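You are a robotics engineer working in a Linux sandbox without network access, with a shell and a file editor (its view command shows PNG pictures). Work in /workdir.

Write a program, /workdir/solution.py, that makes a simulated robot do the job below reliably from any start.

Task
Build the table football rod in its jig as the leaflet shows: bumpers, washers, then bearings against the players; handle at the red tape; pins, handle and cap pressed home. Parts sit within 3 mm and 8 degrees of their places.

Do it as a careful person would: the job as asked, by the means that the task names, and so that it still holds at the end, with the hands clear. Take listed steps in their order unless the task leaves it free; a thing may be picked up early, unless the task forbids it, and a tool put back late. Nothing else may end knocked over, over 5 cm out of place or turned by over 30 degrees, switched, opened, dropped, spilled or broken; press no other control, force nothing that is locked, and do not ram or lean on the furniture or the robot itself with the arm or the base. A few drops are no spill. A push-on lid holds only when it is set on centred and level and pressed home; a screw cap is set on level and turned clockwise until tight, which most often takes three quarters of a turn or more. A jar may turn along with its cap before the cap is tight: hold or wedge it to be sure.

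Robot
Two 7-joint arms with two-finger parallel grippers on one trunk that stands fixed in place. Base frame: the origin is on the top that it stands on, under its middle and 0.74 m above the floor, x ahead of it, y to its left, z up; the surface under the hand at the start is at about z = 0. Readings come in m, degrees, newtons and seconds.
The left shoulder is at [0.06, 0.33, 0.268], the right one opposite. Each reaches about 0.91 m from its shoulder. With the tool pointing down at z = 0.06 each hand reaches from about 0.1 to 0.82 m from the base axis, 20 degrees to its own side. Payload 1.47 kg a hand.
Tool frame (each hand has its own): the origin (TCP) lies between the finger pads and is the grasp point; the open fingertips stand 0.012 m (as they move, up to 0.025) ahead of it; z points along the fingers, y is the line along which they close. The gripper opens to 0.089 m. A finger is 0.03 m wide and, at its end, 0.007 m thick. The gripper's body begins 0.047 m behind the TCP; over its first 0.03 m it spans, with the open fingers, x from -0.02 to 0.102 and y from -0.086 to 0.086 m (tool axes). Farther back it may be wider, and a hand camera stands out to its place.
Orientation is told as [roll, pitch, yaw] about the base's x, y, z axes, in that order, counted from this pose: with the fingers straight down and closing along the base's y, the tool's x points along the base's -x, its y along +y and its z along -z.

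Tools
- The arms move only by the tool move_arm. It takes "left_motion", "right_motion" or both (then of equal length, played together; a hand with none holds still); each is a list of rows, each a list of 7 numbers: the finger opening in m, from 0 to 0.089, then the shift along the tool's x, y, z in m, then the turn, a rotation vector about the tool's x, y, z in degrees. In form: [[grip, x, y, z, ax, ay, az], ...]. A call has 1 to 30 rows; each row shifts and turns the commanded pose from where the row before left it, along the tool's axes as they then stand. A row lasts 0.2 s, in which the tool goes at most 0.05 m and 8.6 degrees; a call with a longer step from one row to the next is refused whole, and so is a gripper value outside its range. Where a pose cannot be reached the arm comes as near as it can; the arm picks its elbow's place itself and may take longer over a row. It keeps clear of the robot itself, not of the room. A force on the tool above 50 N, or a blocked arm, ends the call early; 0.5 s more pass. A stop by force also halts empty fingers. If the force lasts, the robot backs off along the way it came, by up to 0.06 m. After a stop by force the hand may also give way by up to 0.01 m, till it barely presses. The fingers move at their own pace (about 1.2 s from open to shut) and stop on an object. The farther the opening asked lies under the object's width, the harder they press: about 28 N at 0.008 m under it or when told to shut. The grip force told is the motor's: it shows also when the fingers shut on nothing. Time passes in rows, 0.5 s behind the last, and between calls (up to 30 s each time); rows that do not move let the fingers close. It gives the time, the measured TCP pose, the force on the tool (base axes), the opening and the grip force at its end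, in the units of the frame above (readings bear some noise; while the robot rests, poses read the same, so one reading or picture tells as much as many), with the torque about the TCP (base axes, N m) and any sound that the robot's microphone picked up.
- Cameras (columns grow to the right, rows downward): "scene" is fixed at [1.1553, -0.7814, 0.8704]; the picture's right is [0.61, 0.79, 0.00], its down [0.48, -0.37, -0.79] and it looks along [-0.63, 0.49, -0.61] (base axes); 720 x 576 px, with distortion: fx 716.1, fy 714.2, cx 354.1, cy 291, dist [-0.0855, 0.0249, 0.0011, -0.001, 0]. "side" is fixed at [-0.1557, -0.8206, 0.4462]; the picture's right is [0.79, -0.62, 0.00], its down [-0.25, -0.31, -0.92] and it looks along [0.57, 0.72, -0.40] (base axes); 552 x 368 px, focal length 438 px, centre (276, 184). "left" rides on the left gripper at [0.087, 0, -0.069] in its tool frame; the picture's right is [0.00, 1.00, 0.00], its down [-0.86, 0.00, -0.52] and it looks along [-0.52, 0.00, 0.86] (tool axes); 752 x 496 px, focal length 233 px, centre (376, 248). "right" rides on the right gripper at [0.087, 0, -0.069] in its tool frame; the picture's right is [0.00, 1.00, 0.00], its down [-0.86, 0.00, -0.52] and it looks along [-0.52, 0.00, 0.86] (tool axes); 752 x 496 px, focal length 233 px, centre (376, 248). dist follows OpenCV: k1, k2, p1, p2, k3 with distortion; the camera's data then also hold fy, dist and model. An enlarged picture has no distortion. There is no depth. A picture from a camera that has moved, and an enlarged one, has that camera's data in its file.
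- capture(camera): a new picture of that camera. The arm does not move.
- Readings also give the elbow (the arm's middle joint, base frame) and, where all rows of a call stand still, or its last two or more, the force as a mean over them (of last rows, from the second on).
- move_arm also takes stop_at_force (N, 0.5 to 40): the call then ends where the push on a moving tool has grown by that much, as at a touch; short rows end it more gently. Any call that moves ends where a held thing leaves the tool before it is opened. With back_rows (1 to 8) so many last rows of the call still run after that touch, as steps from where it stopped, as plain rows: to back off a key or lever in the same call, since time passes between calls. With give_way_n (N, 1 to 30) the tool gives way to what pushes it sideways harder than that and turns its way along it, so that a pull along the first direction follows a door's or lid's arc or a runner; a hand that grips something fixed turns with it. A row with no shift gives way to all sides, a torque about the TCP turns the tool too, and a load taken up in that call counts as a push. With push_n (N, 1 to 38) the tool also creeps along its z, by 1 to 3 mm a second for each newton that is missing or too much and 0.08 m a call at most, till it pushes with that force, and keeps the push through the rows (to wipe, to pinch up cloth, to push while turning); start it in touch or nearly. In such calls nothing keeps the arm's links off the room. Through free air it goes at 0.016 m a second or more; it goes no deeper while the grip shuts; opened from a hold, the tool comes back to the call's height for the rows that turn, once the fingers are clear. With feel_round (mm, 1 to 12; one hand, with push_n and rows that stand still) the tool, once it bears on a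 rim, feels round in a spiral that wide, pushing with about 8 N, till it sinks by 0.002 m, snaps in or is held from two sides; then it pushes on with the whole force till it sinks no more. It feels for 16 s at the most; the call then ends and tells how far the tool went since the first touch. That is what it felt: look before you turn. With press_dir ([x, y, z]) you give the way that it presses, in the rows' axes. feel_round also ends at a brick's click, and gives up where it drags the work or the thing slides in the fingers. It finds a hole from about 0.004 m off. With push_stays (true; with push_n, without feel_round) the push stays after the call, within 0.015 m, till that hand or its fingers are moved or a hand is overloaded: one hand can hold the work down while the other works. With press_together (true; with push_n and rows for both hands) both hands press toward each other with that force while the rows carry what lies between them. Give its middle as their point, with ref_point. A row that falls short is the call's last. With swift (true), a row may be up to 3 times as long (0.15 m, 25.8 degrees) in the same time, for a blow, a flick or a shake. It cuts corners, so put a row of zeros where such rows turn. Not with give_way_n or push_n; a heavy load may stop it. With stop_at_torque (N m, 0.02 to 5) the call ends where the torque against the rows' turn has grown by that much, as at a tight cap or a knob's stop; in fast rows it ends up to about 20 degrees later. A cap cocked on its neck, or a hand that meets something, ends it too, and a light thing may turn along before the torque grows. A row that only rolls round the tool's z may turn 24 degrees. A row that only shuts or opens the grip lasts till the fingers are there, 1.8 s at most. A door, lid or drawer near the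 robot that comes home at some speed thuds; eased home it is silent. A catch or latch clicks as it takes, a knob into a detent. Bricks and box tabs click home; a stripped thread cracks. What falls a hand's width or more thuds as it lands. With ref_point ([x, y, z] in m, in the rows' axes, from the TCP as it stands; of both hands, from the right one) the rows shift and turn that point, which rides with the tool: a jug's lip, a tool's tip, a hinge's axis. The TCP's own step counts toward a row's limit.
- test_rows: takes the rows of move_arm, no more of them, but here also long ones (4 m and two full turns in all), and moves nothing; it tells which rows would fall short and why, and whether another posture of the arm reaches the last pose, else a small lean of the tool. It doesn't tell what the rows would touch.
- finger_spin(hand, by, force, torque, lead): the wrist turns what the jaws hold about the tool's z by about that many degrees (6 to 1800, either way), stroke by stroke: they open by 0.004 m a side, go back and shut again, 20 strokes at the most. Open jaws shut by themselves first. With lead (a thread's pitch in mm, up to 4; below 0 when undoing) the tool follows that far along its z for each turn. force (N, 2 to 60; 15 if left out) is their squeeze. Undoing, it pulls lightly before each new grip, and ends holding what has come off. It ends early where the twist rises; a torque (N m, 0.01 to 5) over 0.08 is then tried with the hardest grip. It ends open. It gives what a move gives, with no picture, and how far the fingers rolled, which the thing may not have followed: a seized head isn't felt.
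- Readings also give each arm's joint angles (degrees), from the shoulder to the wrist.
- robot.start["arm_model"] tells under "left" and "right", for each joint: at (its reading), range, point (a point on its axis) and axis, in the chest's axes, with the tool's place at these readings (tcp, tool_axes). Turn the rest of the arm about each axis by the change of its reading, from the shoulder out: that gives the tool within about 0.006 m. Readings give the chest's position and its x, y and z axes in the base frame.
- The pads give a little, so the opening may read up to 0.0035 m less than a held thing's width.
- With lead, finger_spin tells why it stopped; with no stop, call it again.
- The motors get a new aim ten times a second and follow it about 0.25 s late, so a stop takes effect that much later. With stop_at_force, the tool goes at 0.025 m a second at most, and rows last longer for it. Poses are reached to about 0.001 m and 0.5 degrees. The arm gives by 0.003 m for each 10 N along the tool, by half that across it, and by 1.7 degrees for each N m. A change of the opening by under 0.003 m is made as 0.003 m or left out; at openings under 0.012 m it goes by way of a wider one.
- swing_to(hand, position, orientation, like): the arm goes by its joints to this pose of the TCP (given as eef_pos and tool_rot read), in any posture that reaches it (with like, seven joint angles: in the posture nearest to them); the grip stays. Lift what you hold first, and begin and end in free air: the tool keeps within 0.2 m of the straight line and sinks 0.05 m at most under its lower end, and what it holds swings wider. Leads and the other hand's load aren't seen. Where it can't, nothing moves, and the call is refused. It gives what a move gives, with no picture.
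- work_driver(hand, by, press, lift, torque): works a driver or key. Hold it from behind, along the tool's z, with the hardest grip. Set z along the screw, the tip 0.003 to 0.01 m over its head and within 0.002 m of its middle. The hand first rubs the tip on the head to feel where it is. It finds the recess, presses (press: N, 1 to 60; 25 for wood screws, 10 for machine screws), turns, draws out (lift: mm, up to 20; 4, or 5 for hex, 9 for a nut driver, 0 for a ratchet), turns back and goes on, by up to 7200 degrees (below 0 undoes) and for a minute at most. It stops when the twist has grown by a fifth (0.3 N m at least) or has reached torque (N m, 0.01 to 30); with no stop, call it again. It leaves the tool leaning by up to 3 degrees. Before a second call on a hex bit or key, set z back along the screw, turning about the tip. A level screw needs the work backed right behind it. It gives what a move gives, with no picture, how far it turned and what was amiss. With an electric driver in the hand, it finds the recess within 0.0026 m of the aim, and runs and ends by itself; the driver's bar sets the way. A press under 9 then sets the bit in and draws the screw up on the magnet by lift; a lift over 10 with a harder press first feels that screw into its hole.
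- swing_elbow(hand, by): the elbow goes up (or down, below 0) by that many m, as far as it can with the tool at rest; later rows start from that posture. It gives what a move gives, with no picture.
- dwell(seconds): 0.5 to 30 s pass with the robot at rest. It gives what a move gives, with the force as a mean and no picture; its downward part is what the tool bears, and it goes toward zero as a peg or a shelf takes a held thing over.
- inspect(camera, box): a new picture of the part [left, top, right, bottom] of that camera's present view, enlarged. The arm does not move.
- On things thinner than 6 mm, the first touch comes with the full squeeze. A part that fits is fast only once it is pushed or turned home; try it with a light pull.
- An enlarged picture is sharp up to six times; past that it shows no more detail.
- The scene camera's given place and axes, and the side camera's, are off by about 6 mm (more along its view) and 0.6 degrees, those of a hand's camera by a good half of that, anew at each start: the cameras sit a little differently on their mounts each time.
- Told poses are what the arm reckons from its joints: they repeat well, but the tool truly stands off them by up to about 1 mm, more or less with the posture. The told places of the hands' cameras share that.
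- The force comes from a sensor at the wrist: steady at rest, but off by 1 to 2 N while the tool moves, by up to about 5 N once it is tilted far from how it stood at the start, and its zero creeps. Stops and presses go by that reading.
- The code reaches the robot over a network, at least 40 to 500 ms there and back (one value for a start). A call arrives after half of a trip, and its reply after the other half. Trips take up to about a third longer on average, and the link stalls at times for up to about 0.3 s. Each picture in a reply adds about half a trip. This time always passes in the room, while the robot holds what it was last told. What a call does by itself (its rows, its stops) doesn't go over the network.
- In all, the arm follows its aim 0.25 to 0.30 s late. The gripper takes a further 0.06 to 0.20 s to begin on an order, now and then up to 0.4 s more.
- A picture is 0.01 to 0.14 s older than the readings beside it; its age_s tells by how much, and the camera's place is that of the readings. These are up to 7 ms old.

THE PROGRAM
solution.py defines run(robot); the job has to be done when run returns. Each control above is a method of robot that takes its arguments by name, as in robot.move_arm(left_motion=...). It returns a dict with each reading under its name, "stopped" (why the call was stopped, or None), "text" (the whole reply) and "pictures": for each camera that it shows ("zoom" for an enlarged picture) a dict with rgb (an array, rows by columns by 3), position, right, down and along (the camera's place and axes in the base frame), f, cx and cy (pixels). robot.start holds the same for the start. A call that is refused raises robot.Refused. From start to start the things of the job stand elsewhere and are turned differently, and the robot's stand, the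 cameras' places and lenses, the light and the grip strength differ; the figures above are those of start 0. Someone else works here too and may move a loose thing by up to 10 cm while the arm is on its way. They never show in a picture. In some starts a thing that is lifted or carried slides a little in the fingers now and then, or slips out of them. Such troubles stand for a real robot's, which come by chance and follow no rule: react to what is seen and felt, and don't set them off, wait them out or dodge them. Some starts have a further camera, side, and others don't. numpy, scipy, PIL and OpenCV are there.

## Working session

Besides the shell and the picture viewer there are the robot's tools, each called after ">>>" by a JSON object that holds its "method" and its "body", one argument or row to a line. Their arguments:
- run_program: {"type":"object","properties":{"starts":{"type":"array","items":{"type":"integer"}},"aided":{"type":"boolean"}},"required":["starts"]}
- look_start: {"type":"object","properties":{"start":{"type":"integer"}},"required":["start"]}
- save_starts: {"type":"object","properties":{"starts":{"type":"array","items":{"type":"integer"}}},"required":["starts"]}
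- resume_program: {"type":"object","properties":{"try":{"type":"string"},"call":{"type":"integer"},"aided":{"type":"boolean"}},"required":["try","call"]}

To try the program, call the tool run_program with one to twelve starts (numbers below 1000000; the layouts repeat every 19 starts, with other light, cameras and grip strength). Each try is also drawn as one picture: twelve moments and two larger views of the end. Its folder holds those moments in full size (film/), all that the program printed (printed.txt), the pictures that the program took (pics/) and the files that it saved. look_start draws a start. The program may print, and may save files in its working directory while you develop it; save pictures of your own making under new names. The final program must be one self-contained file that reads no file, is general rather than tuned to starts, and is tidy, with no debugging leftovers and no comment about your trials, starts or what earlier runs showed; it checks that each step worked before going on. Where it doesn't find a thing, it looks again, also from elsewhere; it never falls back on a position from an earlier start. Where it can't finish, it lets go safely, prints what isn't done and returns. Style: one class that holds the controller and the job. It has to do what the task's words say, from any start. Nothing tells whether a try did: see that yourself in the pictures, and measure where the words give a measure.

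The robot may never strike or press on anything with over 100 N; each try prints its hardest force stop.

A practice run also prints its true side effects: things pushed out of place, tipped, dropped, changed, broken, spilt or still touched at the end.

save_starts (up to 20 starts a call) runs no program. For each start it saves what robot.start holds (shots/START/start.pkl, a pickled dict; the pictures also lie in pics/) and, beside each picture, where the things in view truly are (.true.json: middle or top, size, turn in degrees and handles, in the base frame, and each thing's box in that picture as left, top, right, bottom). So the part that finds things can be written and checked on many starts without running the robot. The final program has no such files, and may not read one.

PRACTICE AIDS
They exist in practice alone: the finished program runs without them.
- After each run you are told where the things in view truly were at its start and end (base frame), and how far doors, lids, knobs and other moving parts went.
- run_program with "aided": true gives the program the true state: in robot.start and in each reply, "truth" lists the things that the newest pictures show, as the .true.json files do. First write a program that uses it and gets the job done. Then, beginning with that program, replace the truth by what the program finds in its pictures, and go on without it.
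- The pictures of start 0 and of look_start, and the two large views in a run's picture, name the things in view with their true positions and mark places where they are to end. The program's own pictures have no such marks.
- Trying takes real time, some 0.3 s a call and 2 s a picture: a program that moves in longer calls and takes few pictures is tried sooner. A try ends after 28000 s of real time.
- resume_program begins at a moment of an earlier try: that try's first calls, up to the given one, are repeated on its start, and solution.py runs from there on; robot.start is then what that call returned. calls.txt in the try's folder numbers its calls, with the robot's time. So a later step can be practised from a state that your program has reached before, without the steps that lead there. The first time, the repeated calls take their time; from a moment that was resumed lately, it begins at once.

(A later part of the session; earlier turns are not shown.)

View /workdir/pics/m0.png

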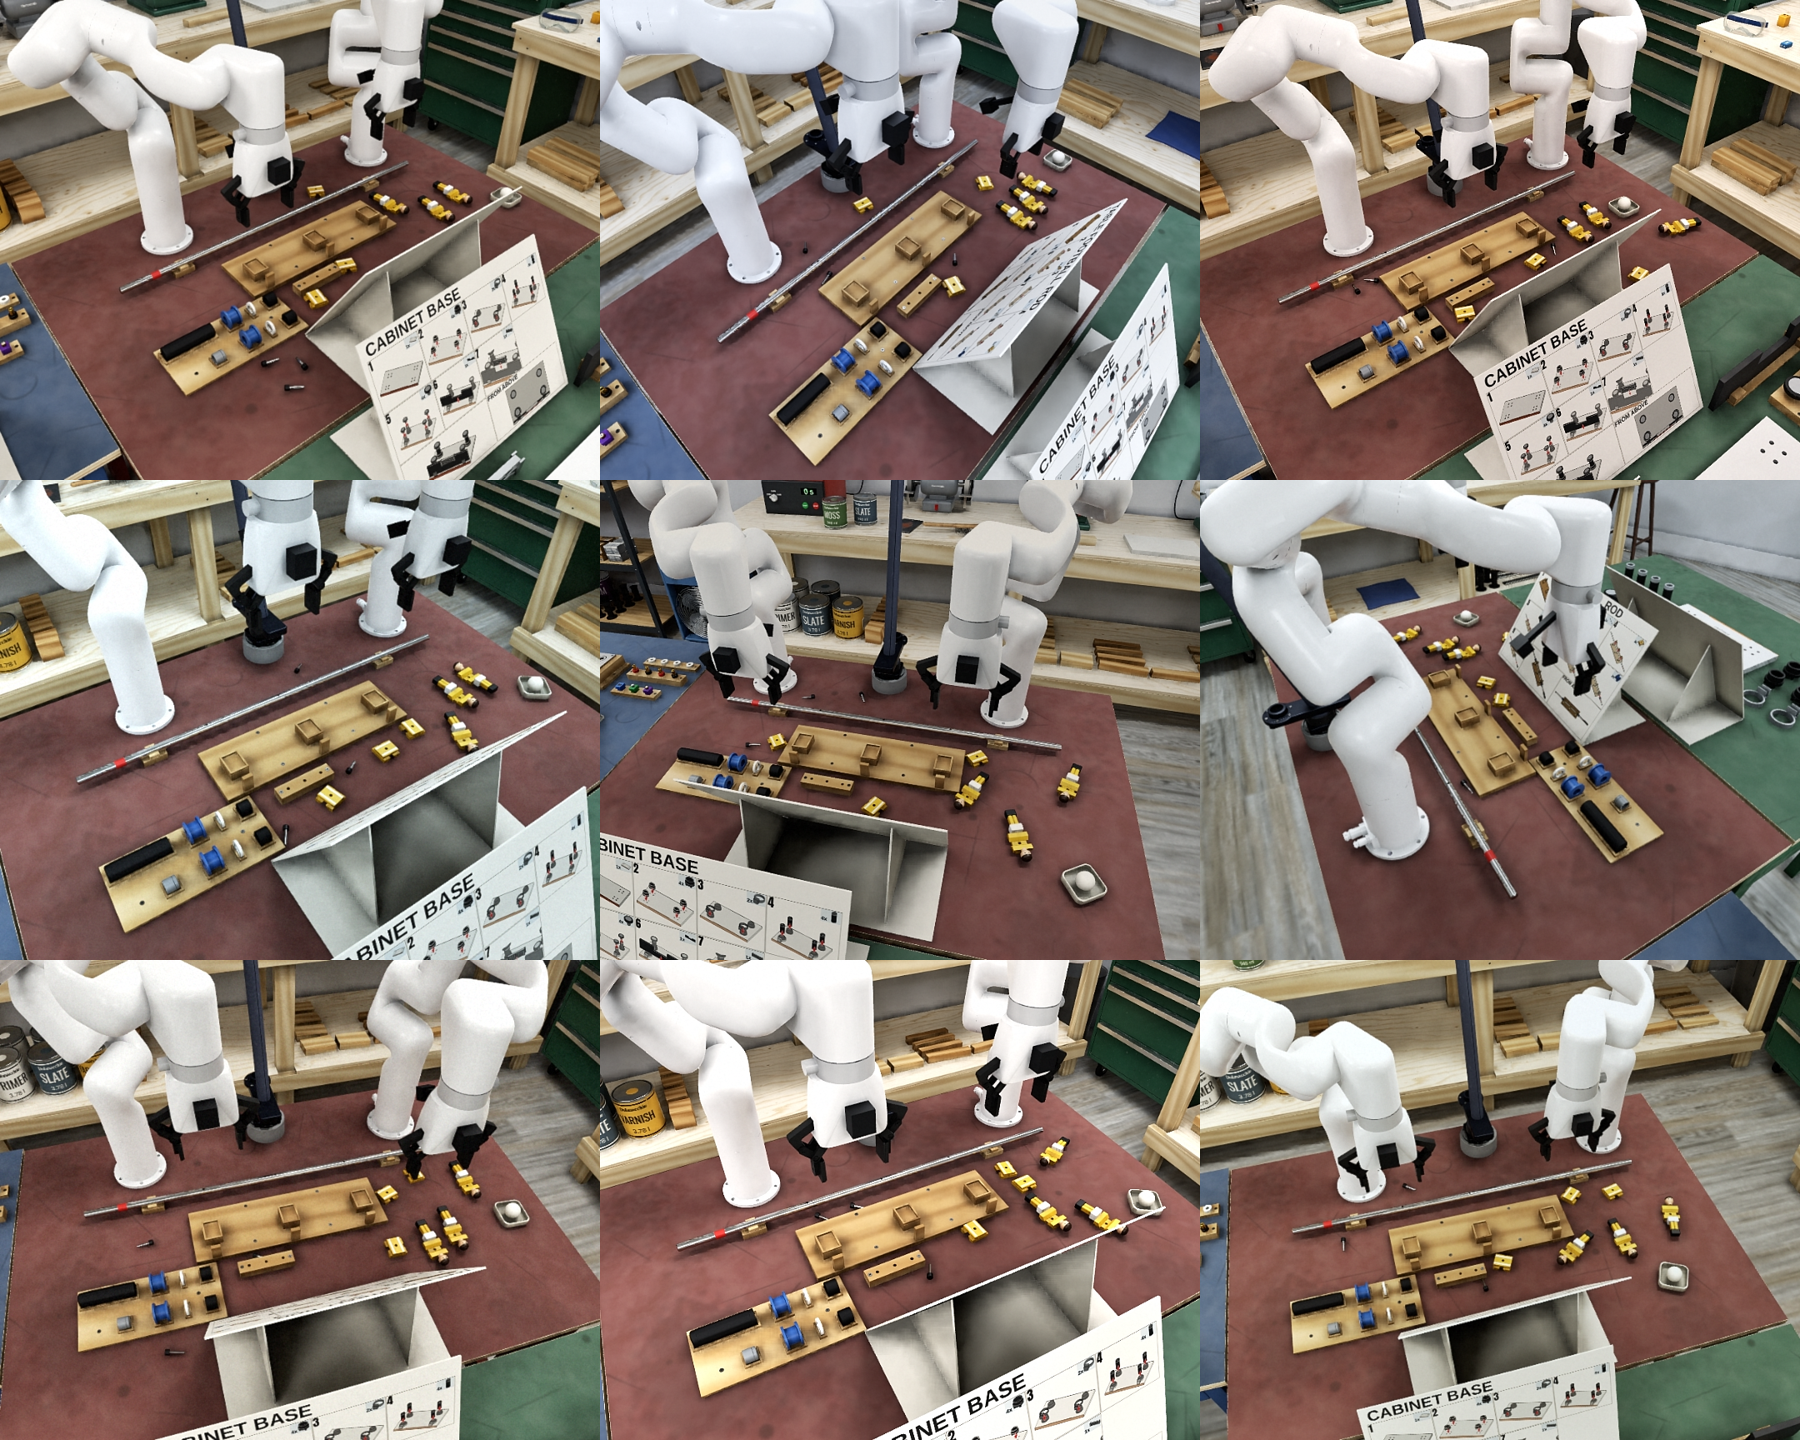

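```bash
cd /workdir; cat > lib0.py <<'E'
import numpy as np, pickle
from scipy.spatial.transform import Rotation as Rot
from PIL import Image
R0=np.diag([-1.,1.,-1.])
def rpy2R(rpy): return Rot.from_euler('xyz',rpy,degrees=True).as_matrix()@R0
def R2rpy(R): return Rot.from_matrix(R@R0.T).as_euler('xyz',degrees=True)
class B:
    def __init__(s,robot):
        s.r=robot; s.last=robot.start; s.n=0
        s.p={h:np.array(robot.start[h+'_eef_pos']) for h in('left','right')}
        s.R={h:rpy2R(robot.start[h+'_tool_rot']) for h in('left','right')}
        s.g={h:min(0.089,robot.start[h+'_grip_width']) for h in('left','right')}
    def rows(s,h,p,R,g=None,step=0.045,rs=8.0):
        p=np.array(p,float)
        if g is None: g=s.g[h]
        rv=Rot.from_matrix(s.R[h].T@R).as_rotvec()
        n=int(max(1,np.ceil(np.linalg.norm(p-s.p[h])/step),np.ceil(np.degrees(np.linalg.norm(rv))/rs)))
        out=[];Rc=s.R[h]
        for i in range(n):
            d=Rc.T@(p-s.p[h])/n
            out.append([g,*map(float,d),*map(float,np.degrees(rv)/n)])
            Rc=Rc@Rot.from_rotvec(rv/n).as_matrix()
        s.p[h]=p;s.R[h]=R;s.g[h]=g
        return out
    def go(s,h,p,rpy=None,g=None,step=0.045,R=None,**k):
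        if R is None: R=s.R[h] if rpy is None else rpy2R(rpy)
        rows=s.rows(h,p,R,g,step)
        for i in range(0,len(rows),30):
            o=s.r.move_arm(**{h+'_motion':rows[i:i+30]},**k)
            s.last=o
            if o['stopped']:
                s.p[h]=np.array(o[h+'_eef_pos']); s.R[h]=rpy2R(o[h+'_tool_rot']); break
        print(h,np.round(p,4),'->',o[h+'_eef_pos'],o[h+'_tool_rot'],'F',o[h+'_contact_force'],'w',o[h+'_grip_width'],o[h+'_grasp_force'],'stop',o['stopped'],'pics',list(o.get('pictures',{})))
        return o
    def save(s,name,pic):
        Image.fromarray(pic['rgb']).save(name+'.png'); pickle.dump(pic,open(name+'.pkl','wb'))
    def cap(s,h,name):
        o=s.r.capture(camera=h); s.save(name,o['pictures'][h]); return o['pictures'][h]
    def zoom(s,h,box,name):
        o=s.r.inspect(camera=h,box=[int(b) for b in box]); s.save(name,o['pictures']['zoom']); return o['pictures']['zoom']
E
cp lib0.py solution.py; cat >> solution.py <<'E'
def run(robot):
    import os
    print(os.getcwd(), os.listdir('.'), [a for a in dir(robot) if not a.startswith('_')])
    b=B(robot)
    o=b.go('right',[0.40,-0.30,0.30],[0,0,0])
    o=b.go('left',[0.38,0.25,0.30],[0,0,0])
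    o=b.go('right',[0.38,-0.12,0.30],[0,0,0])
    print(o['text'])
    b.cap('right','a')
    z=b.zoom('right',[250,240,500,400],'b')
    print({k:(v if k!='rgb' else v.shape) for k,v in z.items()})
    o=b.go('right',[0.38,-0.12,0.26],[0,-35,0])
    b.cap('right','c')
    b.zoom('right',[230,130,520,330],'d')
    b.zoom('side',[240,60,430,190],'e')
E
```

```text
(no output)
```

>>> {"method": "run_program", "body": {
  "starts": [0],
  "aided": true
}}

```text
start 0: the program ran to its end; ended at 9 s after 9 calls; force stops 0; side effects: none; picture: runs/003_start0/film.png
truly, at the start (base frame, m): football player middle [0.297, 0.191, 0.013], turned -80.0 degrees; player chest middle [0.409, -0.06, 0.007], turned 160.0 degrees; football player middle [0.39, 0.269, 0.013], turned -92.0 degrees; player chest middle [0.125, 0.084, 0.007], turned 155.0 degrees; football player middle [0.366, 0.362, 0.013], turned -84.0 degrees; player chest middle [0.454, -0.184, 0.007], turned 79.0 degrees; player rod middle [0.188, -0.07, 0.022], turned 90.0 degrees; rod bumper middle [0.405, -0.27, 0.019], turned 90.0 degrees; rod bumper middle [0.473, -0.27, 0.019], turned 90.0 degrees; rod washer middle [0.405, -0.318, 0.021], turned 90.0 degrees; rod washer middle [0.473, -0.318, 0.021], turned 90.0 degrees; rod bearing middle [0.405, -0.366, 0.025], turned -126.0 degrees; rod bearing middle [0.473, -0.366, 0.025], turned -126.0 degrees; end cap middle [0.473, -0.439, 0.017], turned -90.0 degrees; push pin middle [0.572, -0.318, 0.004], turned 173.0 degrees; push pin middle [0.611, -0.364, 0.004], turned 61.0 degrees
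truly, at the end (base frame, m): football player middle [0.297, 0.191, 0.013], turned -80.0 degrees; player chest middle [0.409, -0.06, 0.007], turned 160.0 degrees; football player middle [0.39, 0.269, 0.013], turned -92.0 degrees; player chest middle [0.125, 0.084, 0.007], turned 155.0 degrees; football player middle [0.366, 0.362, 0.013], turned -84.0 degrees; player chest middle [0.454, -0.184, 0.007], turned 79.0 degrees; player rod middle [0.188, -0.07, 0.022], turned 90.0 degrees; rod bumper middle [0.405, -0.27, 0.019], turned 90.0 degrees; rod bumper middle [0.473, -0.27, 0.019], turned 90.0 degrees; rod washer middle [0.405, -0.318, 0.021], turned 90.0 degrees; rod washer middle [0.473, -0.318, 0.021], turned 90.0 degrees; rod bearing middle [0.405, -0.366, 0.025], turned -126.0 degrees; rod bearing middle [0.473, -0.366, 0.025], turned -126.0 degrees; end cap middle [0.473, -0.439, 0.017], turned -90.0 degrees; push pin middle [0.572, -0.318, 0.004], turned 173.0 degrees; push pin middle [0.611, -0.364, 0.004], turned 61.0 degrees
/workdir/runs/003_start0 ['.link', 'solution.py', 'printed.txt', 'pics'] ['Refused', 'start']
right [ 0.4 -0.3  0.3] -> [0.4003, -0.3, 0.3] [0.0, -0.2, -0.1] F [-0.3, 0.1, 0.0] w 0.0888 0.1 stop None pics []
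left [0.38 0.25 0.3 ] -> [0.3808, 0.2496, 0.2997] [0.0, 0.0, 0.0] F [0.3, -0.3, -0.1] w 0.0888 0.2 stop None pics []
right [ 0.38 -0.12  0.3 ] -> [0.3798, -0.1193, 0.2998] [-0.2, 0.0, -0.1] F [-0.1, 0.3, 0.0] w 0.0888 0.2 stop None pics []
time: 4.8
left_eef_pos: [0.3807, 0.2496, 0.2997]
left_tool_rot: [0.0, 0.0, 0.0]
left_contact_force: [0.3, -0.1, -0.4]
left_ft_torque: [0.02, 0.04, 0.0]
left_grip_width: 0.0888
left_grasp_force: 0.1
left_joint angles: [38.1, -31.0, -18.8, 132.1, -9.8, 77.8, -156.1]
left_elbow: [-0.0151, 0.41, 0.545]
right_eef_pos: [0.3798, -0.1193, 0.2998]
right_tool_rot: [-0.2, 0.0, -0.1]
right_contact_force: [-0.1, 0.3, 0.0]
right_ft_torque: [-0.03, -0.02, 0.0]
right_grip_width: 0.0888
right_grasp_force: 0.2
right_joint angles: [76.4, -23.7, -35.8, 123.4, -14.1, 76.7, -133.6]
right_elbow: [0.071, -0.414, 0.5528]
right joints allow a turn about the tool's z of: [320.0, -90.0]
chest position: [0.0002, 0.0002, 0.2681]
chest axes: [[1.0, 0.0, 0.0], [0.0, 1.0, 0.0], [0.0, 0.0, 1.0]]
{'position': array([ 0.2929, -0.1192,  0.3691]), 'right': array([1.3e-03, 1.0e+00, 7.0e-04]), 'down': array([ 0.8567, -0.0014,  0.5159]), 'along': array([ 5.159e-01, -1.000e-04, -8.567e-01]), 'f': 700.1, 'cx': 379.0, 'cy': 31.4, 'age_s': 0.025, 'rgb': (496, 752, 3)}
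right [ 0.38 -0.12  0.26] -> [0.3799, -0.12, 0.26] [0.0, -34.9, -0.1] F [-0.3, 0.9, -0.5] w 0.0888 0.0 stop None pics []
```

```bash
cd /workdir; ls runs/003_start0 runs/003_start0/pics; cat runs/003_start0/calls.txt
```

```text
runs/003_start0:
a.pkl
a.png
b.pkl
b.png
c.pkl
c.png
calls.txt
d.pkl
d.png
e.pkl
e.png
film
film.png
pics
printed.txt
solution.py

runs/003_start0/pics:
000_left.json
000_left.png
000_right.json
000_right.png
000_scene.json
000_scene.png
000_side.json
000_side.png
004_right.json
004_right.png
005_zoom.json
005_zoom.png
008_right.json
008_right.png
009_zoom.json
009_zoom.png
010_zoom.json
010_zoom.png
1 0.9 s move_arm
2 3.1 s move_arm
3 4.8 s move_arm
4 4.9 s capture
5 5.4 s inspect
6 7.3 s move_arm
7 7.5 s capture
8 7.9 s inspect
9 8.4 s inspect
```

View /workdir/runs/003_start0/c.png

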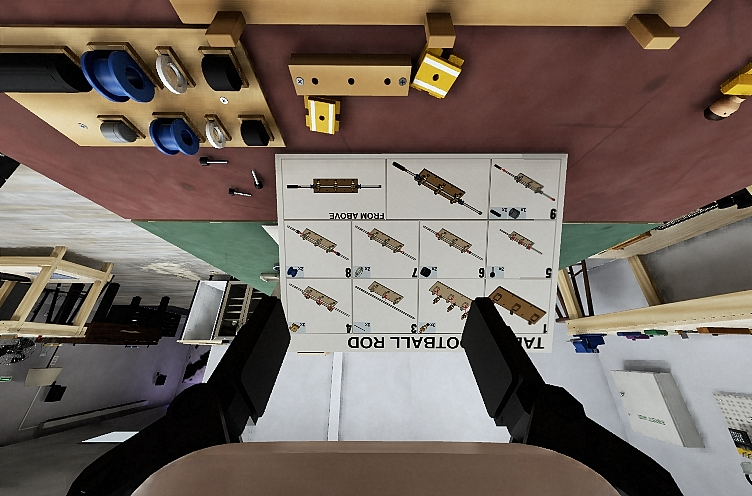

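View /workdir/runs/003_start0/d.png

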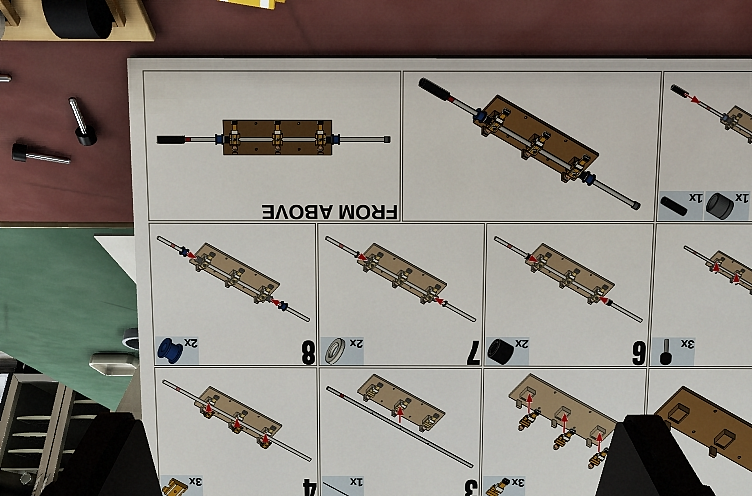

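```bash
cd /workdir; cp lib0.py solution.py; cat >> solution.py <<'E'
def run(robot):
    b=B(robot)
    o=b.go('left',[0.38,0.25,0.30],[0,0,0])
    o=b.go('right',[0.40,-0.12,0.33],[0,-42,0])
    p=b.cap('right','c')
    o=b.go('right',[0.42,-0.12,0.27],[0,-25,0])
    p=b.cap('right','c2')
    o=b.go('right',[0.40,-0.12,0.33],[0,-42,0])
    k=0
    for y in (130,185,240):
        for x in (260,335,410,485):
            b.zoom('right',[x,y,x+110,y+72],'L%d'%k);k+=1
E
```

```text
(no output)
```

>>> {"method": "run_program", "body": {
  "starts": [0]
}}

```text
start 0: the program ran to its end; ended at 12 s after 18 calls; force stops 0; side effects: none; picture: runs/004_start0/film.png
truly, at the start (base frame, m): football player middle [0.297, 0.191, 0.013], turned -80.0 degrees; player chest middle [0.409, -0.06, 0.007], turned 160.0 degrees; football player middle [0.39, 0.269, 0.013], turned -92.0 degrees; player chest middle [0.125, 0.084, 0.007], turned 155.0 degrees; football player middle [0.366, 0.362, 0.013], turned -84.0 degrees; player chest middle [0.454, -0.184, 0.007], turned 79.0 degrees; player rod middle [0.188, -0.07, 0.022], turned 90.0 degrees; rod bumper middle [0.405, -0.27, 0.019], turned 90.0 degrees; rod bumper middle [0.473, -0.27, 0.019], turned 90.0 degrees; rod washer middle [0.405, -0.318, 0.021], turned 90.0 degrees; rod washer middle [0.473, -0.318, 0.021], turned 90.0 degrees; rod bearing middle [0.405, -0.366, 0.025], turned -126.0 degrees; rod bearing middle [0.473, -0.366, 0.025], turned -126.0 degrees; end cap middle [0.473, -0.439, 0.017], turned -90.0 degrees; push pin middle [0.572, -0.318, 0.004], turned 173.0 degrees; push pin middle [0.611, -0.364, 0.004], turned 61.0 degrees
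truly, at the end (base frame, m): football player middle [0.297, 0.191, 0.013], turned -80.0 degrees; player chest middle [0.409, -0.06, 0.007], turned 160.0 degrees; football player middle [0.39, 0.269, 0.013], turned -92.0 degrees; player chest middle [0.125, 0.084, 0.007], turned 155.0 degrees; football player middle [0.366, 0.362, 0.013], turned -84.0 degrees; player chest middle [0.454, -0.184, 0.007], turned 79.0 degrees; player rod middle [0.188, -0.07, 0.022], turned 90.0 degrees; rod bumper middle [0.405, -0.27, 0.019], turned 90.0 degrees; rod bumper middle [0.473, -0.27, 0.019], turned 90.0 degrees; rod washer middle [0.405, -0.318, 0.021], turned 90.0 degrees; rod washer middle [0.473, -0.318, 0.021], turned 90.0 degrees; rod bearing middle [0.405, -0.366, 0.025], turned -126.0 degrees; rod bearing middle [0.473, -0.366, 0.025], turned -126.0 degrees; end cap middle [0.473, -0.439, 0.017], turned -90.0 degrees; push pin middle [0.572, -0.318, 0.004], turned 173.0 degrees; push pin middle [0.611, -0.364, 0.004], turned 61.0 degrees
left [0.38 0.25 0.3 ] -> [0.3795, 0.2499, 0.2997] [-0.2, 0.0, 0.0] F [0.1, 0.2, -0.4] w 0.0888 0.1 stop None pics []
right [ 0.4  -0.12  0.33] -> [0.3997, -0.1203, 0.3304] [0.1, -41.7, 0.0] F [0.0, 0.1, 0.0] w 0.0888 0.1 stop None pics []
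right [ 0.42 -0.12  0.27] -> [0.4201, -0.1192, 0.2702] [-0.2, -25.2, 0.3] F [0.3, 0.1, -0.1] w 0.0888 0.0 stop None pics []
right [ 0.4  -0.12  0.33] -> [0.3997, -0.12, 0.3306] [0.1, -42.0, 0.1] F [0.1, 0.2, 0.0] w 0.0888 0.0 stop None pics []
```

```bash
cd /workdir; cat > mont.py <<'E'
import sys
from PIL import Image, ImageDraw
def mont(files,out,cols=3,w=600,rot=False):
    ims=[Image.open(f).convert('RGB') for f in files]
    h=int(max(i.height*w/i.width for i in ims))
    M=Image.new('RGB',(w*cols,h*((len(ims)+cols-1)//cols)))
    for j,im in enumerate(ims):
        if rot: im=im.rotate(180)
        im=im.resize((w,int(im.height*w/im.width)),Image.LANCZOS)
        ImageDraw.Draw(im).text((4,4),files[j].split('/')[-1],fill=(0,255,0))
        M.paste(im,(w*(j%cols),h*(j//cols)))
    M.save(out)
if __name__=='__main__':
    a=sys.argv
    mont(a[4:],'pics/'+a[1]+'.png',abs(int(a[2])),int(a[3]),int(a[2])<0)
E
python3 mont.py m -3 660 $(for i in 11 10 9 8 7 6 5 4 3 2 1 0; do echo runs/004_start0/L$i.png; done)
```

```text
(no output)
```

View /workdir/pics/m.png

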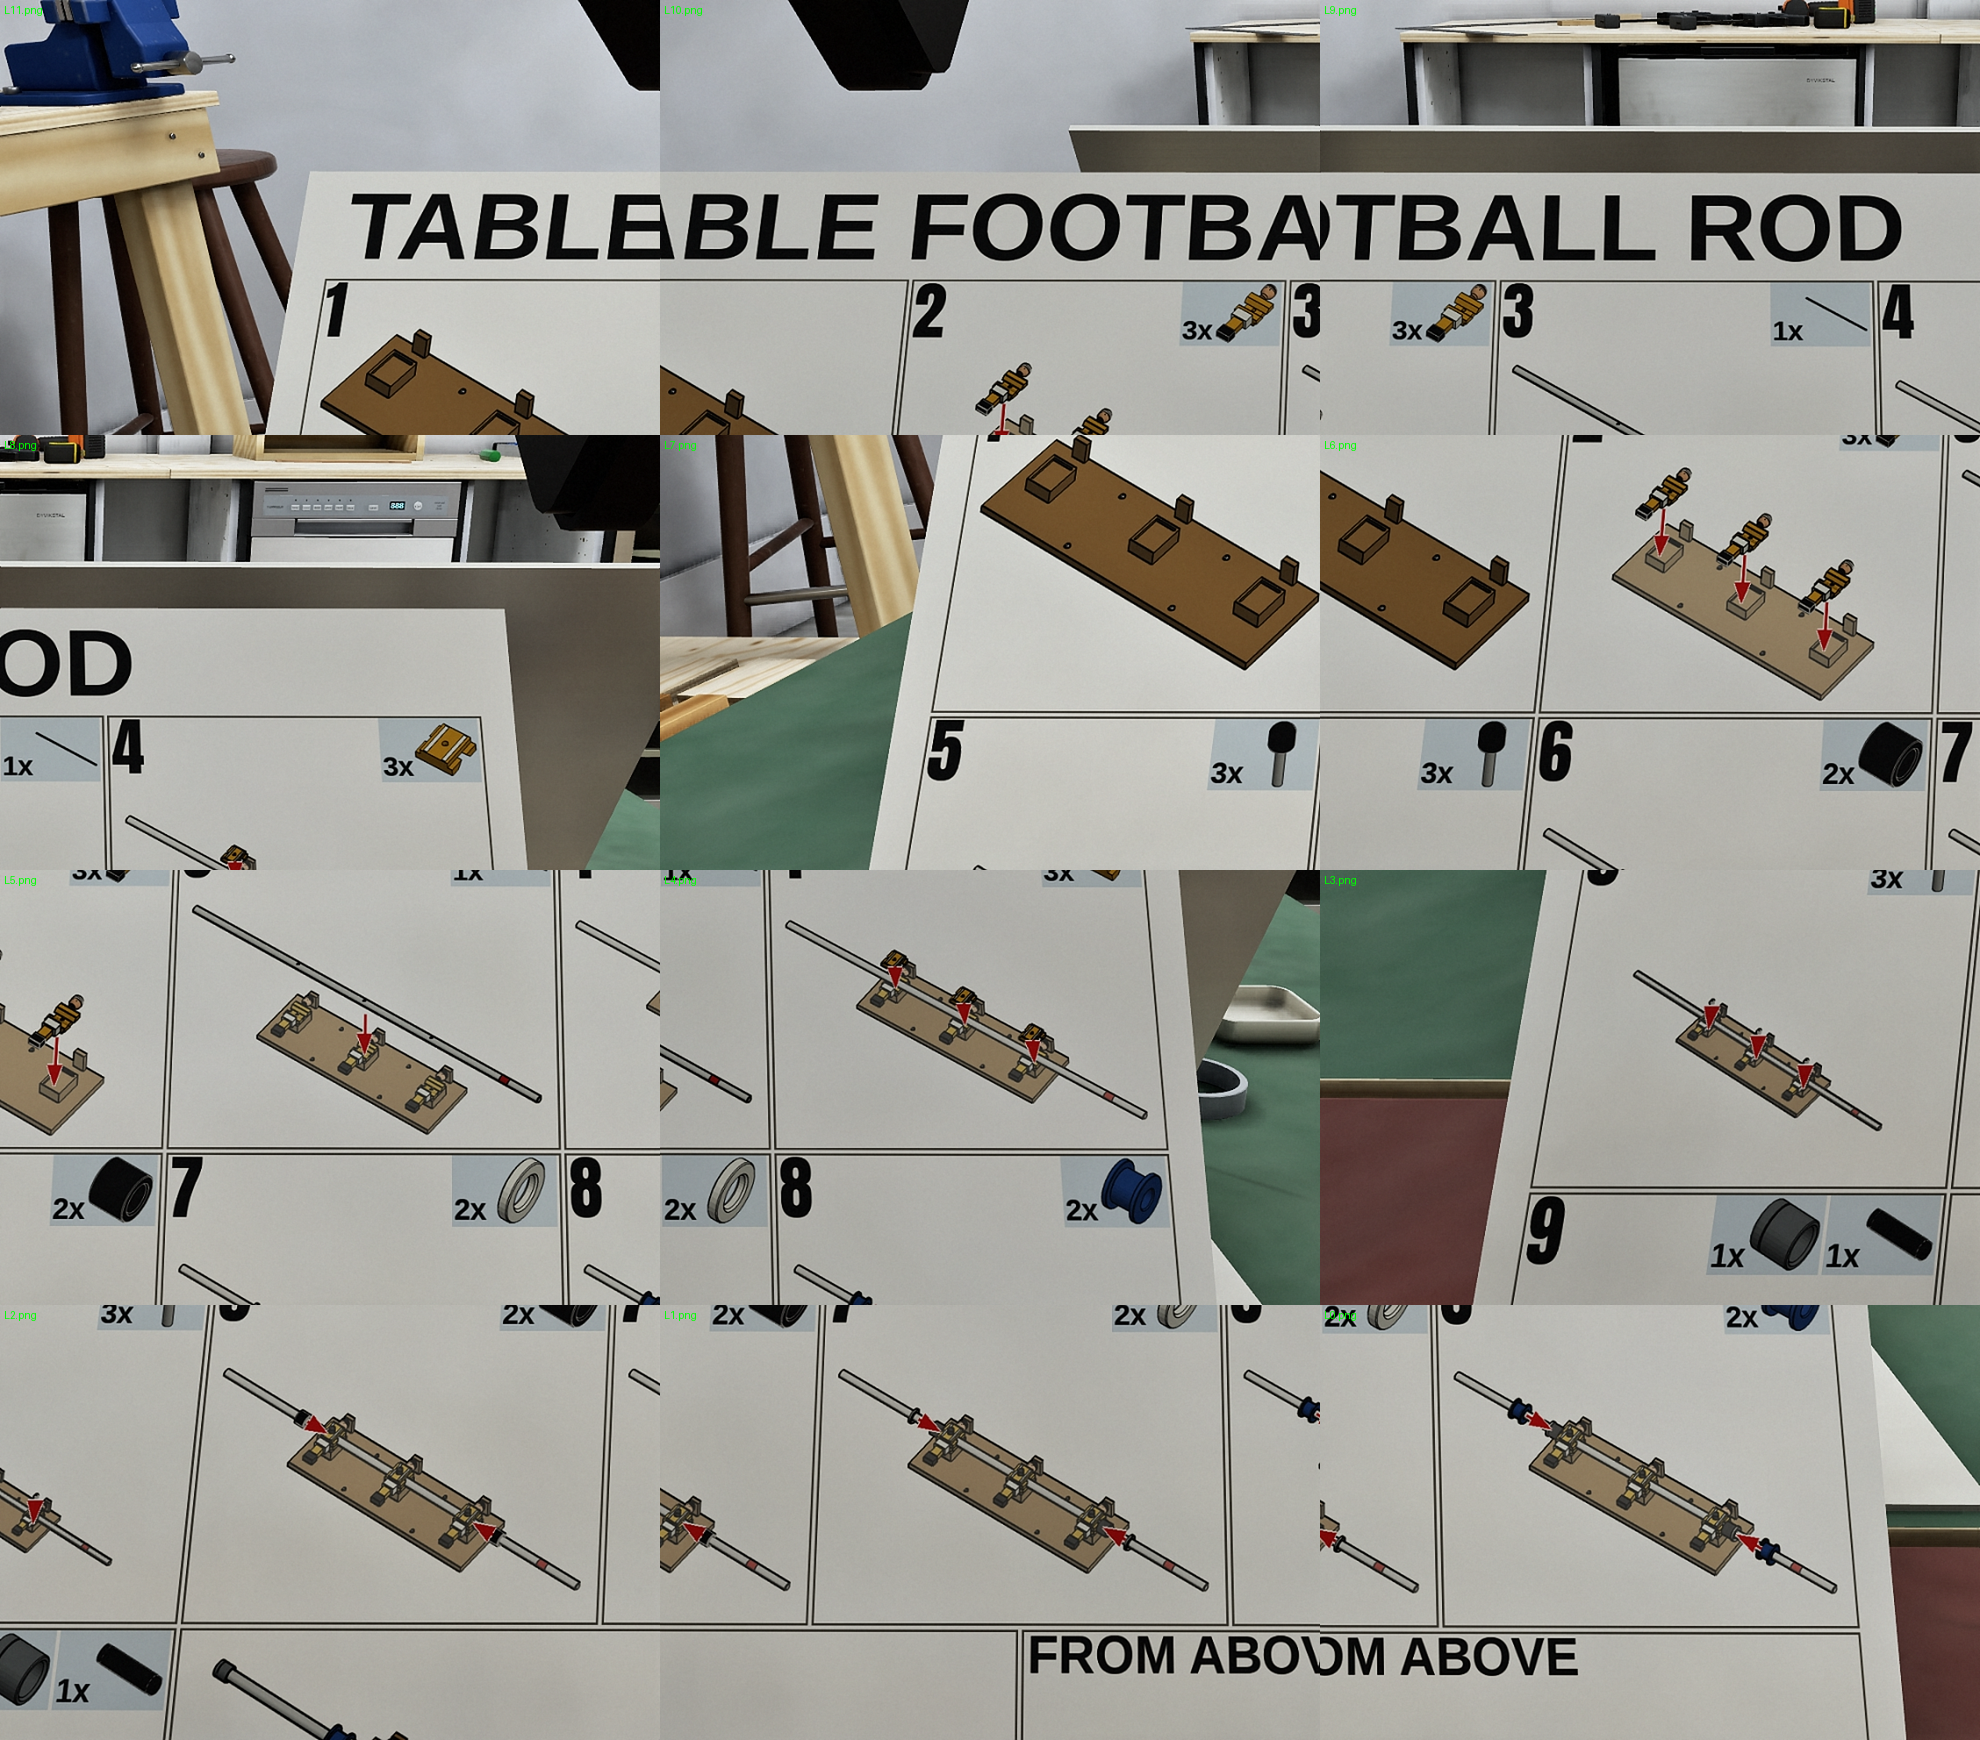

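```bash
cd /workdir; cat >> lib0.py <<'E'
    def cam(s,h):
        R=s.R[h]; a=np.radians(31.03)
        return dict(position=s.p[h]+R@np.array([0.087,0,-0.069]),right=R@np.array([0,1,0.]),down=R@np.array([-np.cos(a),0,-np.sin(a)]),along=R@np.array([-np.sin(a),0,np.cos(a)]),f=232.7,cx=376,cy=248)
    def zat(s,h,P,width,name):
        c=s.cam(h); d=np.array(P)-c['position']; z=d@c['along']
        u=c['cx']+c['f']*(d@c['right'])/z; v=c['cy']+c['f']*(d@c['down'])/z
        w=max(60,c['f']*width/z); hh=w*496/752
        u=min(max(u,w/2),752-w/2); v=min(max(v,hh/2),496-hh/2)
        return s.zoom(h,[u-w/2,v-hh/2,u+w/2,v+hh/2],name)
    def view(s,h,P,dist,pitch,yaw,width,name,off=10):
        R=rpy2R([0,pitch,yaw]); a=np.radians(31.03+-off*0)
        a=np.radians(31.03-off)
        d=R@np.array([-np.sin(a),0,np.cos(a)])
        c=np.array(P)-d*dist
        s.go(h,c-R@np.array([0.087,0,-0.069]),R=R)
        return s.zat(h,P,width,name)
E
cp lib0.py solution.py; cat >> solution.py <<'E'
def run(robot):
    b=B(robot)
    b.go('right',[0.36,-0.30,0.25],[0,0,0])
    b.view('left',[0.39,0.269,0.013],0.20,21,0,0.2,'pl_top')
    b.view('left',[0.39,0.269,0.013],0.20,21,-90,0.15,'pl_top2')
    b.view('left',[0.39,0.269,0.013],0.22,-25,-90,0.15,'pl_side')
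    b.view('left',[0.39,0.269,0.013],0.22,-25,0,0.10,'pl_foot')
    b.view('left',[0.32,0.09,0.02],0.20,21,0,0.16,'pk_top')
    b.view('left',[0.32,0.09,0.02],0.22,-20,-80,0.14,'pk_side')
    b.go('left',[0.36,0.25,0.25],[0,0,0])
    b.view('right',[0.409,-0.06,0.01],0.20,21,0,0.08,'ch_top')
    b.view('right',[0.409,-0.06,0.01],0.22,-20,-20,0.08,'ch_side')
    b.view('right',[0.409,-0.06,0.01],0.22,-20,70,0.08,'ch_side2')
    b.view('right',[0.44,-0.32,0.02],0.20,21,0,0.18,'tr_top')
    b.view('right',[0.44,-0.44,0.02],0.20,21,0,0.2,'tr_top2')
    b.view('right',[0.44,-0.42,0.02],0.25,-20,-70,0.16,'tr_side')
    b.view('right',[0.57,-0.34,0.005],0.22,0,-30,0.12,'pins')
    b.view('right',[0.44,-0.36,0.02],0.25,-20,0,0.22,'tr_side2')
    b.go('right',[0.36,-0.30,0.25],[0,0,0])
    b.view('right',[0.188,-0.40,0.02],0.25,21,70,0.25,'rod_end')
    b.view('right',[0.188,-0.07,0.02],0.2,21,90,0.1,'rod_mid')
E
```

```text
(no output)
```

>>> {"method": "run_program", "body": {
  "starts": [0],
  "aided": true
}}

```text
start 0: the program ran to its end; ended at 47 s after 35 calls; force stops 1, the hardest at 79 N; side effects: none; picture: runs/005_start0/film.png
truly, at the start (base frame, m): football player middle [0.297, 0.191, 0.013], turned -80.0 degrees; player chest middle [0.409, -0.06, 0.007], turned 160.0 degrees; football player middle [0.39, 0.269, 0.013], turned -92.0 degrees; player chest middle [0.125, 0.084, 0.007], turned 155.0 degrees; football player middle [0.366, 0.362, 0.013], turned -84.0 degrees; player chest middle [0.454, -0.184, 0.007], turned 79.0 degrees; player rod middle [0.188, -0.07, 0.022], turned 90.0 degrees; rod bumper middle [0.405, -0.27, 0.019], turned 90.0 degrees; rod bumper middle [0.473, -0.27, 0.019], turned 90.0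 degrees; rod washer middle [0.405, -0.318, 0.021], turned 90.0 degrees; rod washer middle [0.473, -0.318, 0.021], turned 90.0 degrees; rod bearing middle [0.405, -0.366, 0.025], turned -126.0 degrees; rod bearing middle [0.473, -0.366, 0.025], turned -126.0 degrees; end cap middle [0.473, -0.439, 0.017], turned -90.0 degrees; push pin middle [0.572, -0.318, 0.004], turned 173.0 degrees; push pin middle [0.611, -0.364, 0.004], turned 61.0 degrees
truly, at the end (base frame, m): football player middle [0.297, 0.191, 0.013], turned -80.0 degrees; player chest middle [0.409, -0.06, 0.007], turned 160.0 degrees; football player middle [0.39, 0.269, 0.013], turned -92.0 degrees; player chest middle [0.125, 0.084, 0.007], turned 155.0 degrees; football player middle [0.366, 0.362, 0.013], turned -84.0 degrees; player chest middle [0.454, -0.184, 0.007], turned 79.0 degrees; player rod middle [0.188, -0.07, 0.022], turned 90.0 degrees; rod bumper middle [0.405, -0.27, 0.019], turned 90.0 degrees; rod bumper middle [0.473, -0.27, 0.019], turned 90.0 degrees; rod washer middle [0.405, -0.318, 0.021], turned 90.0 degrees; rod washer middle [0.473, -0.318, 0.021], turned 90.0 degrees; rod bearing middle [0.405, -0.366, 0.025], turned -126.0 degrees; rod bearing middle [0.473, -0.366, 0.025], turned -126.0 degrees; end cap middle [0.473, -0.439, 0.017], turned -90.0 degrees; push pin middle [0.572, -0.318, 0.004], turned 173.0 degrees; push pin middle [0.611, -0.364, 0.004], turned 61.0 degrees
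 [0.3, 0.3, 0.1] w 0.0888 0.1 stop None pics []
left [0.4464 0.269  0.1174] -> [0.4463, 0.2689, 0.1174] [0.1, 21.0, 0.0] F [0.1, 0.4, -0.6] w 0.0888 0.0 stop None pics []
left [0.39   0.2126 0.1174] -> [0.3937, 0.2165, 0.1174] [0.0, 21.0, -82.7] F [-0.2, -0.1, -0.4] w 0.0888 0.0 stop None pics []
left [0.39   0.3193 0.14  ] -> [0.3926, 0.2186, 0.1185] [0.0, 20.4, -82.7] F [-0.2, 0.1, -0.1] w 0.0888 0.1 stop None pics []
left [0.3397 0.269  0.14  ] -> [0.3474, 0.1769, 0.0828] [48.3, -17.5, -11.1] F [-0.7, -0.5, -0.1] w 0.0888 0.0 stop None pics []
left [0.3764 0.09   0.1244] -> [0.3487, 0.1575, 0.0665] [44.8, -10.0, -5.7] F [-3.1, -1.1, 3.3] w 0.0809 0.6 stop stopped in row 3 (left hand): the force on the tool passed its limit at 79 N (the readings are from after the stop); the commanded pose is now the measured one pics []
left [0.3132 0.1285 0.1509] -> [0.3152, 0.1277, 0.1504] [0.5, -19.4, -79.7] F [0.1, 0.3, -0.4] w 0.0888 0.1 stop None pics []
left [0.36 0.25 0.25] -> [0.3596, 0.2483, 0.2509] [0.7, -0.2, 0.7] F [0.2, 0.1, 0.0] w 0.0888 0.0 stop None pics []
right [ 0.4654 -0.06    0.1144] -> [0.4665, -0.0603, 0.114] [-0.3, 21.2, 0.0] F [0.4, 0.7, -0.3] w 0.0888 0.1 stop None pics []
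right [ 0.3723 -0.0466  0.1409] -> [0.3734, -0.0469, 0.1409] [0.0, -20.2, -20.2] F [0.0, 0.3, -0.3] w 0.0888 0.1 stop None pics []
right [ 0.3956 -0.0967  0.1409] -> [0.3856, -0.0698, 0.1391] [-0.4, -19.9, 25.0] F [0.3, 0.3, 0.3] w 0.0888 0.1 stop None pics []
right [ 0.4964 -0.32    0.1244] -> [0.2973, -0.2981, 0.1251] [-0.4, 20.7, -46.0] F [0.4, 0.0, -0.1] w 0.0888 0.0 stop None pics []
right [ 0.4964 -0.44    0.1244] -> [0.212, -0.3823, 0.1252] [-0.2, 20.6, -45.8] F [0.3, 0.4, -0.1] w 0.0888 0.0 stop None pics []
right [ 0.4199 -0.3648  0.1735] -> [0.2119, -0.275, 0.1736] [0.4, -20.5, -115.7] F [-0.3, 0.2, -0.4] w 0.0888 0.2 stop None pics []
right [ 0.577  -0.344   0.1413] -> [0.3367, -0.3724, 0.1421] [-0.3, -0.4, -75.4] F [0.3, 0.5, 0.2] w 0.0888 0.1 stop None pics []
right [ 0.3812 -0.36    0.1735] -> [0.1977, -0.2524, 0.171] [0.3, -19.4, -47.6] F [0.0, 0.1, -0.2] w 0.0888 0.1 stop None pics []
right [ 0.36 -0.3   0.25] -> [0.2283, -0.1965, 0.2482] [0.0, 0.8, -47.3] F [-0.1, 0.3, -0.4] w 0.0888 0.0 stop None pics []
right [ 0.2073 -0.347   0.1744] -> [0.1132, -0.1289, 0.1872] [-1.5, 17.9, 9.9] F [0.2, 0.4, 0.0] w 0.0888 0.1 stop None pics []
right [ 0.188  -0.0136  0.1244] -> [0.3934, 0.056, 0.1503] [-2.5, 18.9, 29.2] F [-0.2, 0.5, -0.4] w 0.0888 0.1 stop None pics []
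```

```bash
cd /workdir; cp lib0.py solution.py; cat >> solution.py <<'E'
def run(robot):
    b=B(robot)
    def sh(o):
        print('  >>',[l for l in o['text'].split('\n') if not any(l.startswith(k) for k in ('chest','left_','right_','time'))], {k:v for k,v in o.items() if not any(k.startswith(q) for q in ('chest','left_','right_','time','text','pictures','truth'))})
    sh(b.go('left',[0.39,0.27,0.25],[0,0,0]))
    print(robot.test_rows(left_motion=[[0.08,0,0,0,0,0,120]]))
    print(robot.test_rows(left_motion=[[0.08,0,0,0,0,0,-280]]))
    print(robot.test_rows(left_motion=[[0.08,-0.6,0,0,0,0,0]]))
    o=b.go('left',[0.39,0.27,0.25],[0,0,-120]); sh(o); print(o['left_joint angles'])
    o=robot.move_arm(left_motion=[[0.089,0,0,0,0,0,-8]]); sh(o); print(o['left_tool_rot'],o['left_joint angles'])
    o=robot.swing_to(hand='left',position=[0.39,0.27,0.25],orientation=[0,0,180]); sh(o); print(o['time'],o['left_eef_pos'],o['left_tool_rot'],o['left_joint angles'])
    o=robot.swing_to(hand='left',position=[0.39,0.27,0.25],orientation=[0,0,-90]); sh(o); print(o['time'],o['left_eef_pos'],o['left_tool_rot'],o['left_joint angles'])
    o=robot.swing_to(hand='left',position=[0.39,0.27,0.25],orientation=[0,0,0]); sh(o); print(o['time'],o['left_eef_pos'],o['left_tool_rot'],o['left_joint angles'])
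    for i in range(3):
        o=robot.dwell(seconds=0.5); sh(o); print(o['time'],o['left_eef_pos'],o['left_tool_rot'],o['left_contact_force'])
    for k in range(3):
      o=robot.move_arm(left_motion=[[0.089,0.04,0.0,0.02,0,0,0]]*2); print(o['time'],o['left_eef_pos'],o['left_tool_rot'])
      for i in range(2):
        o=robot.dwell(seconds=0.5); print(o['time'],o['left_eef_pos'],o['left_tool_rot'],o['left_contact_force'])
      o=robot.move_arm(left_motion=[[0.089,-0.04,0.0,-0.02,0,0,0]]*2); print(o['time'],o['left_eef_pos'],o['left_tool_rot'])
      for i in range(2):
        o=robot.dwell(seconds=0.5); print(o['time'],o['left_eef_pos'],o['left_tool_rot'],o['left_contact_force'])
    for d in (0.0002,0.0002,0.0002,0.0005,0.0005,-0.0005,-0.0005,-0.0002,-0.0002,0.001,-0.001):
      o=robot.move_arm(left_motion=[[0.089,0,d,0,0,0,0]]); print(d,o['time'],o['left_eef_pos'],o['left_tool_rot'])
    o=robot.capture(camera='left'); print({k:v for k,v in o.items() if k not in('pictures',)})
E
```

```text
(no output)
```

>>> {"method": "run_program", "body": {
  "starts": [0],
  "aided": true
}}

```text
start 0: the program ran to its end; ended at 53 s after 42 calls; force stops 0; side effects: none; picture: runs/006_start0/film.png
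truly, at the start (base frame, m): football player middle [0.297, 0.191, 0.013], turned -80.0 degrees; player chest middle [0.409, -0.06, 0.007], turned 160.0 degrees; football player middle [0.39, 0.269, 0.013], turned -92.0 degrees; player chest middle [0.125, 0.084, 0.007], turned 155.0 degrees; football player middle [0.366, 0.362, 0.013], turned -84.0 degrees; player chest middle [0.454, -0.184, 0.007], turned 79.0 degrees; player rod middle [0.188, -0.07, 0.022], turned 90.0 degrees; rod bumper middle [0.405, -0.27, 0.019], turned 90.0 degrees; rod bumper middle [0.473, -0.27, 0.019], turned 90.0 degrees; rod washer middle [0.405, -0.318, 0.021], turned 90.0 degrees; rod washer middle [0.473, -0.318, 0.021], turned 90.0 degrees; rod bearing middle [0.405, -0.366, 0.025], turned -126.0 degrees; rod bearing middle [0.473, -0.366, 0.025], turned -126.0 degrees; end cap middle [0.473, -0.439, 0.017], turned -90.0 degrees; push pin middle [0.572, -0.318, 0.004], turned 173.0 degrees; push pin middle [0.611, -0.364, 0.004], turned 61.0 degrees
truly, at the end (base frame, m): football player middle [0.297, 0.191, 0.013], turned -80.0 degrees; player chest middle [0.409, -0.06, 0.007], turned 160.0 degrees; football player middle [0.39, 0.269, 0.013], turned -92.0 degrees; player chest middle [0.125, 0.084, 0.007], turned 155.0 degrees; football player middle [0.366, 0.362, 0.013], turned -84.0 degrees; player chest middle [0.454, -0.184, 0.007], turned 79.0 degrees; player rod middle [0.188, -0.07, 0.022], turned 90.0 degrees; rod bumper middle [0.405, -0.27, 0.019], turned 90.0 degrees; rod bumper middle [0.473, -0.27, 0.019], turned 90.0 degrees; rod washer middle [0.405, -0.318, 0.021], turned 90.0 degrees; rod washer middle [0.473, -0.318, 0.021], turned 90.0 degrees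; rod bearing middle [0.405, -0.366, 0.025], turned -126.0 degrees; rod bearing middle [0.473, -0.366, 0.025], turned -126.0 degrees; end cap middle [0.473, -0.439, 0.017], turned -90.0 degrees; push pin middle [0.572, -0.318, 0.004], turned 173.0 degrees; push pin middle [0.611, -0.364, 0.004], turned 61.0 degrees
898, 0.2703, 0.2496] [0.0, 0.0, -0.2]
0.001 52.0 [0.3896, 0.2717, 0.2495] [0.0, 0.0, -0.2]
-0.001 52.9 [0.3897, 0.2702, 0.2496] [0.0, 0.0, -0.2]
{'stopped': None, 'text': 'taken', 'taken': '', 'truth': [{'name': 'football player', 'centre': [0.297, 0.191, 0.013], 'size': [0.04, 0.118, 0.026], 'yaw': -80.0, 'tilt': 0, 'foot_top_z': [0.0, 0.026]}, {'name': 'player chest', 'centre': [0.409, -0.06, 0.007], 'size': [0.04, 0.04, 0.014], 'yaw': 160.0, 'tilt': 0, 'foot_top_z': [0.0, 0.014]}, {'name': 'football player', 'centre': [0.39, 0.269, 0.013], 'size': [0.04, 0.118, 0.026], 'yaw': -92.0, 'tilt': 0, 'foot_top_z': [0.0, 0.026]}, {'name': 'player chest', 'centre': [0.125, 0.084, 0.007], 'size': [0.04, 0.04, 0.014], 'yaw': 155.0, 'tilt': 0, 'foot_top_z': [0.0, 0.014]}, {'name': 'football player', 'centre': [0.366, 0.362, 0.013], 'size': [0.04, 0.118, 0.026], 'yaw': -84.0, 'tilt': 0, 'foot_top_z': [0.0, 0.026]}, {'name': 'player chest', 'centre': [0.454, -0.184, 0.007], 'size': [0.04, 0.04, 0.014], 'yaw': 79.0, 'tilt': 0, 'foot_top_z': [0.0, 0.014]}, {'name': 'player rod', 'centre': [0.188, -0.07, 0.022], 'size': [0.015, 0.015, 0.88], 'yaw': 90.0, 'tilt': 90, 'foot_top_z': [0.014, 0.029]}, {'name': 'rod bumper', 'centre': [0.405, -0.27, 0.019], 'size': [0.026, 0.026, 0.022], 'yaw': 90.0, 'tilt': 90, 'foot_top_z': [0.006, 0.032]}, {'name': 'rod bumper', 'centre': [0.473, -0.27, 0.019], 'size': [0.026, 0.026, 0.022], 'yaw': 90.0, 'tilt': 90, 'foot_top_z': [0.006, 0.032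]}, {'name': 'rod washer', 'centre': [0.405, -0.318, 0.021], 'size': [0.029, 0.029, 0.005], 'yaw': 90.0, 'tilt': 90, 'foot_top_z': [0.006, 0.035]}, {'name': 'rod washer', 'centre': [0.473, -0.318, 0.021], 'size': [0.029, 0.029, 0.005], 'yaw': 90.0, 'tilt': 90, 'foot_top_z': [0.006, 0.035]}, {'name': 'rod bearing', 'centre': [0.405, -0.366, 0.025], 'size': [0.039, 0.039, 0.028], 'yaw': -126.0, 'tilt': 90, 'foot_top_z': [0.006, 0.045]}, {'name': 'rod bearing', 'centre': [0.473, -0.366, 0.025], 'size': [0.039, 0.039, 0.028], 'yaw': -126.0, 'tilt': 90, 'foot_top_z': [0.006, 0.045]}, {'name': 'end cap', 'centre': [0.473, -0.439, 0.017], 'size': [0.022, 0.022, 0.022], 'yaw': -90.0, 'tilt': 90, 'foot_top_z': [0.006, 0.028]}, {'name': 'push pin', 'centre': [0.572, -0.318, 0.004], 'size': [0.012, 0.012, 0.037], 'yaw': 173.0, 'tilt': 82, 'foot_top_z': [-0.004, 0.013]}, {'name': 'push pin', 'centre': [0.611, -0.364, 0.004], 'size': [0.012, 0.012, 0.037], 'yaw': 61.0, 'tilt': 82, 'foot_top_z': [-0.004, 0.013]}]}
```

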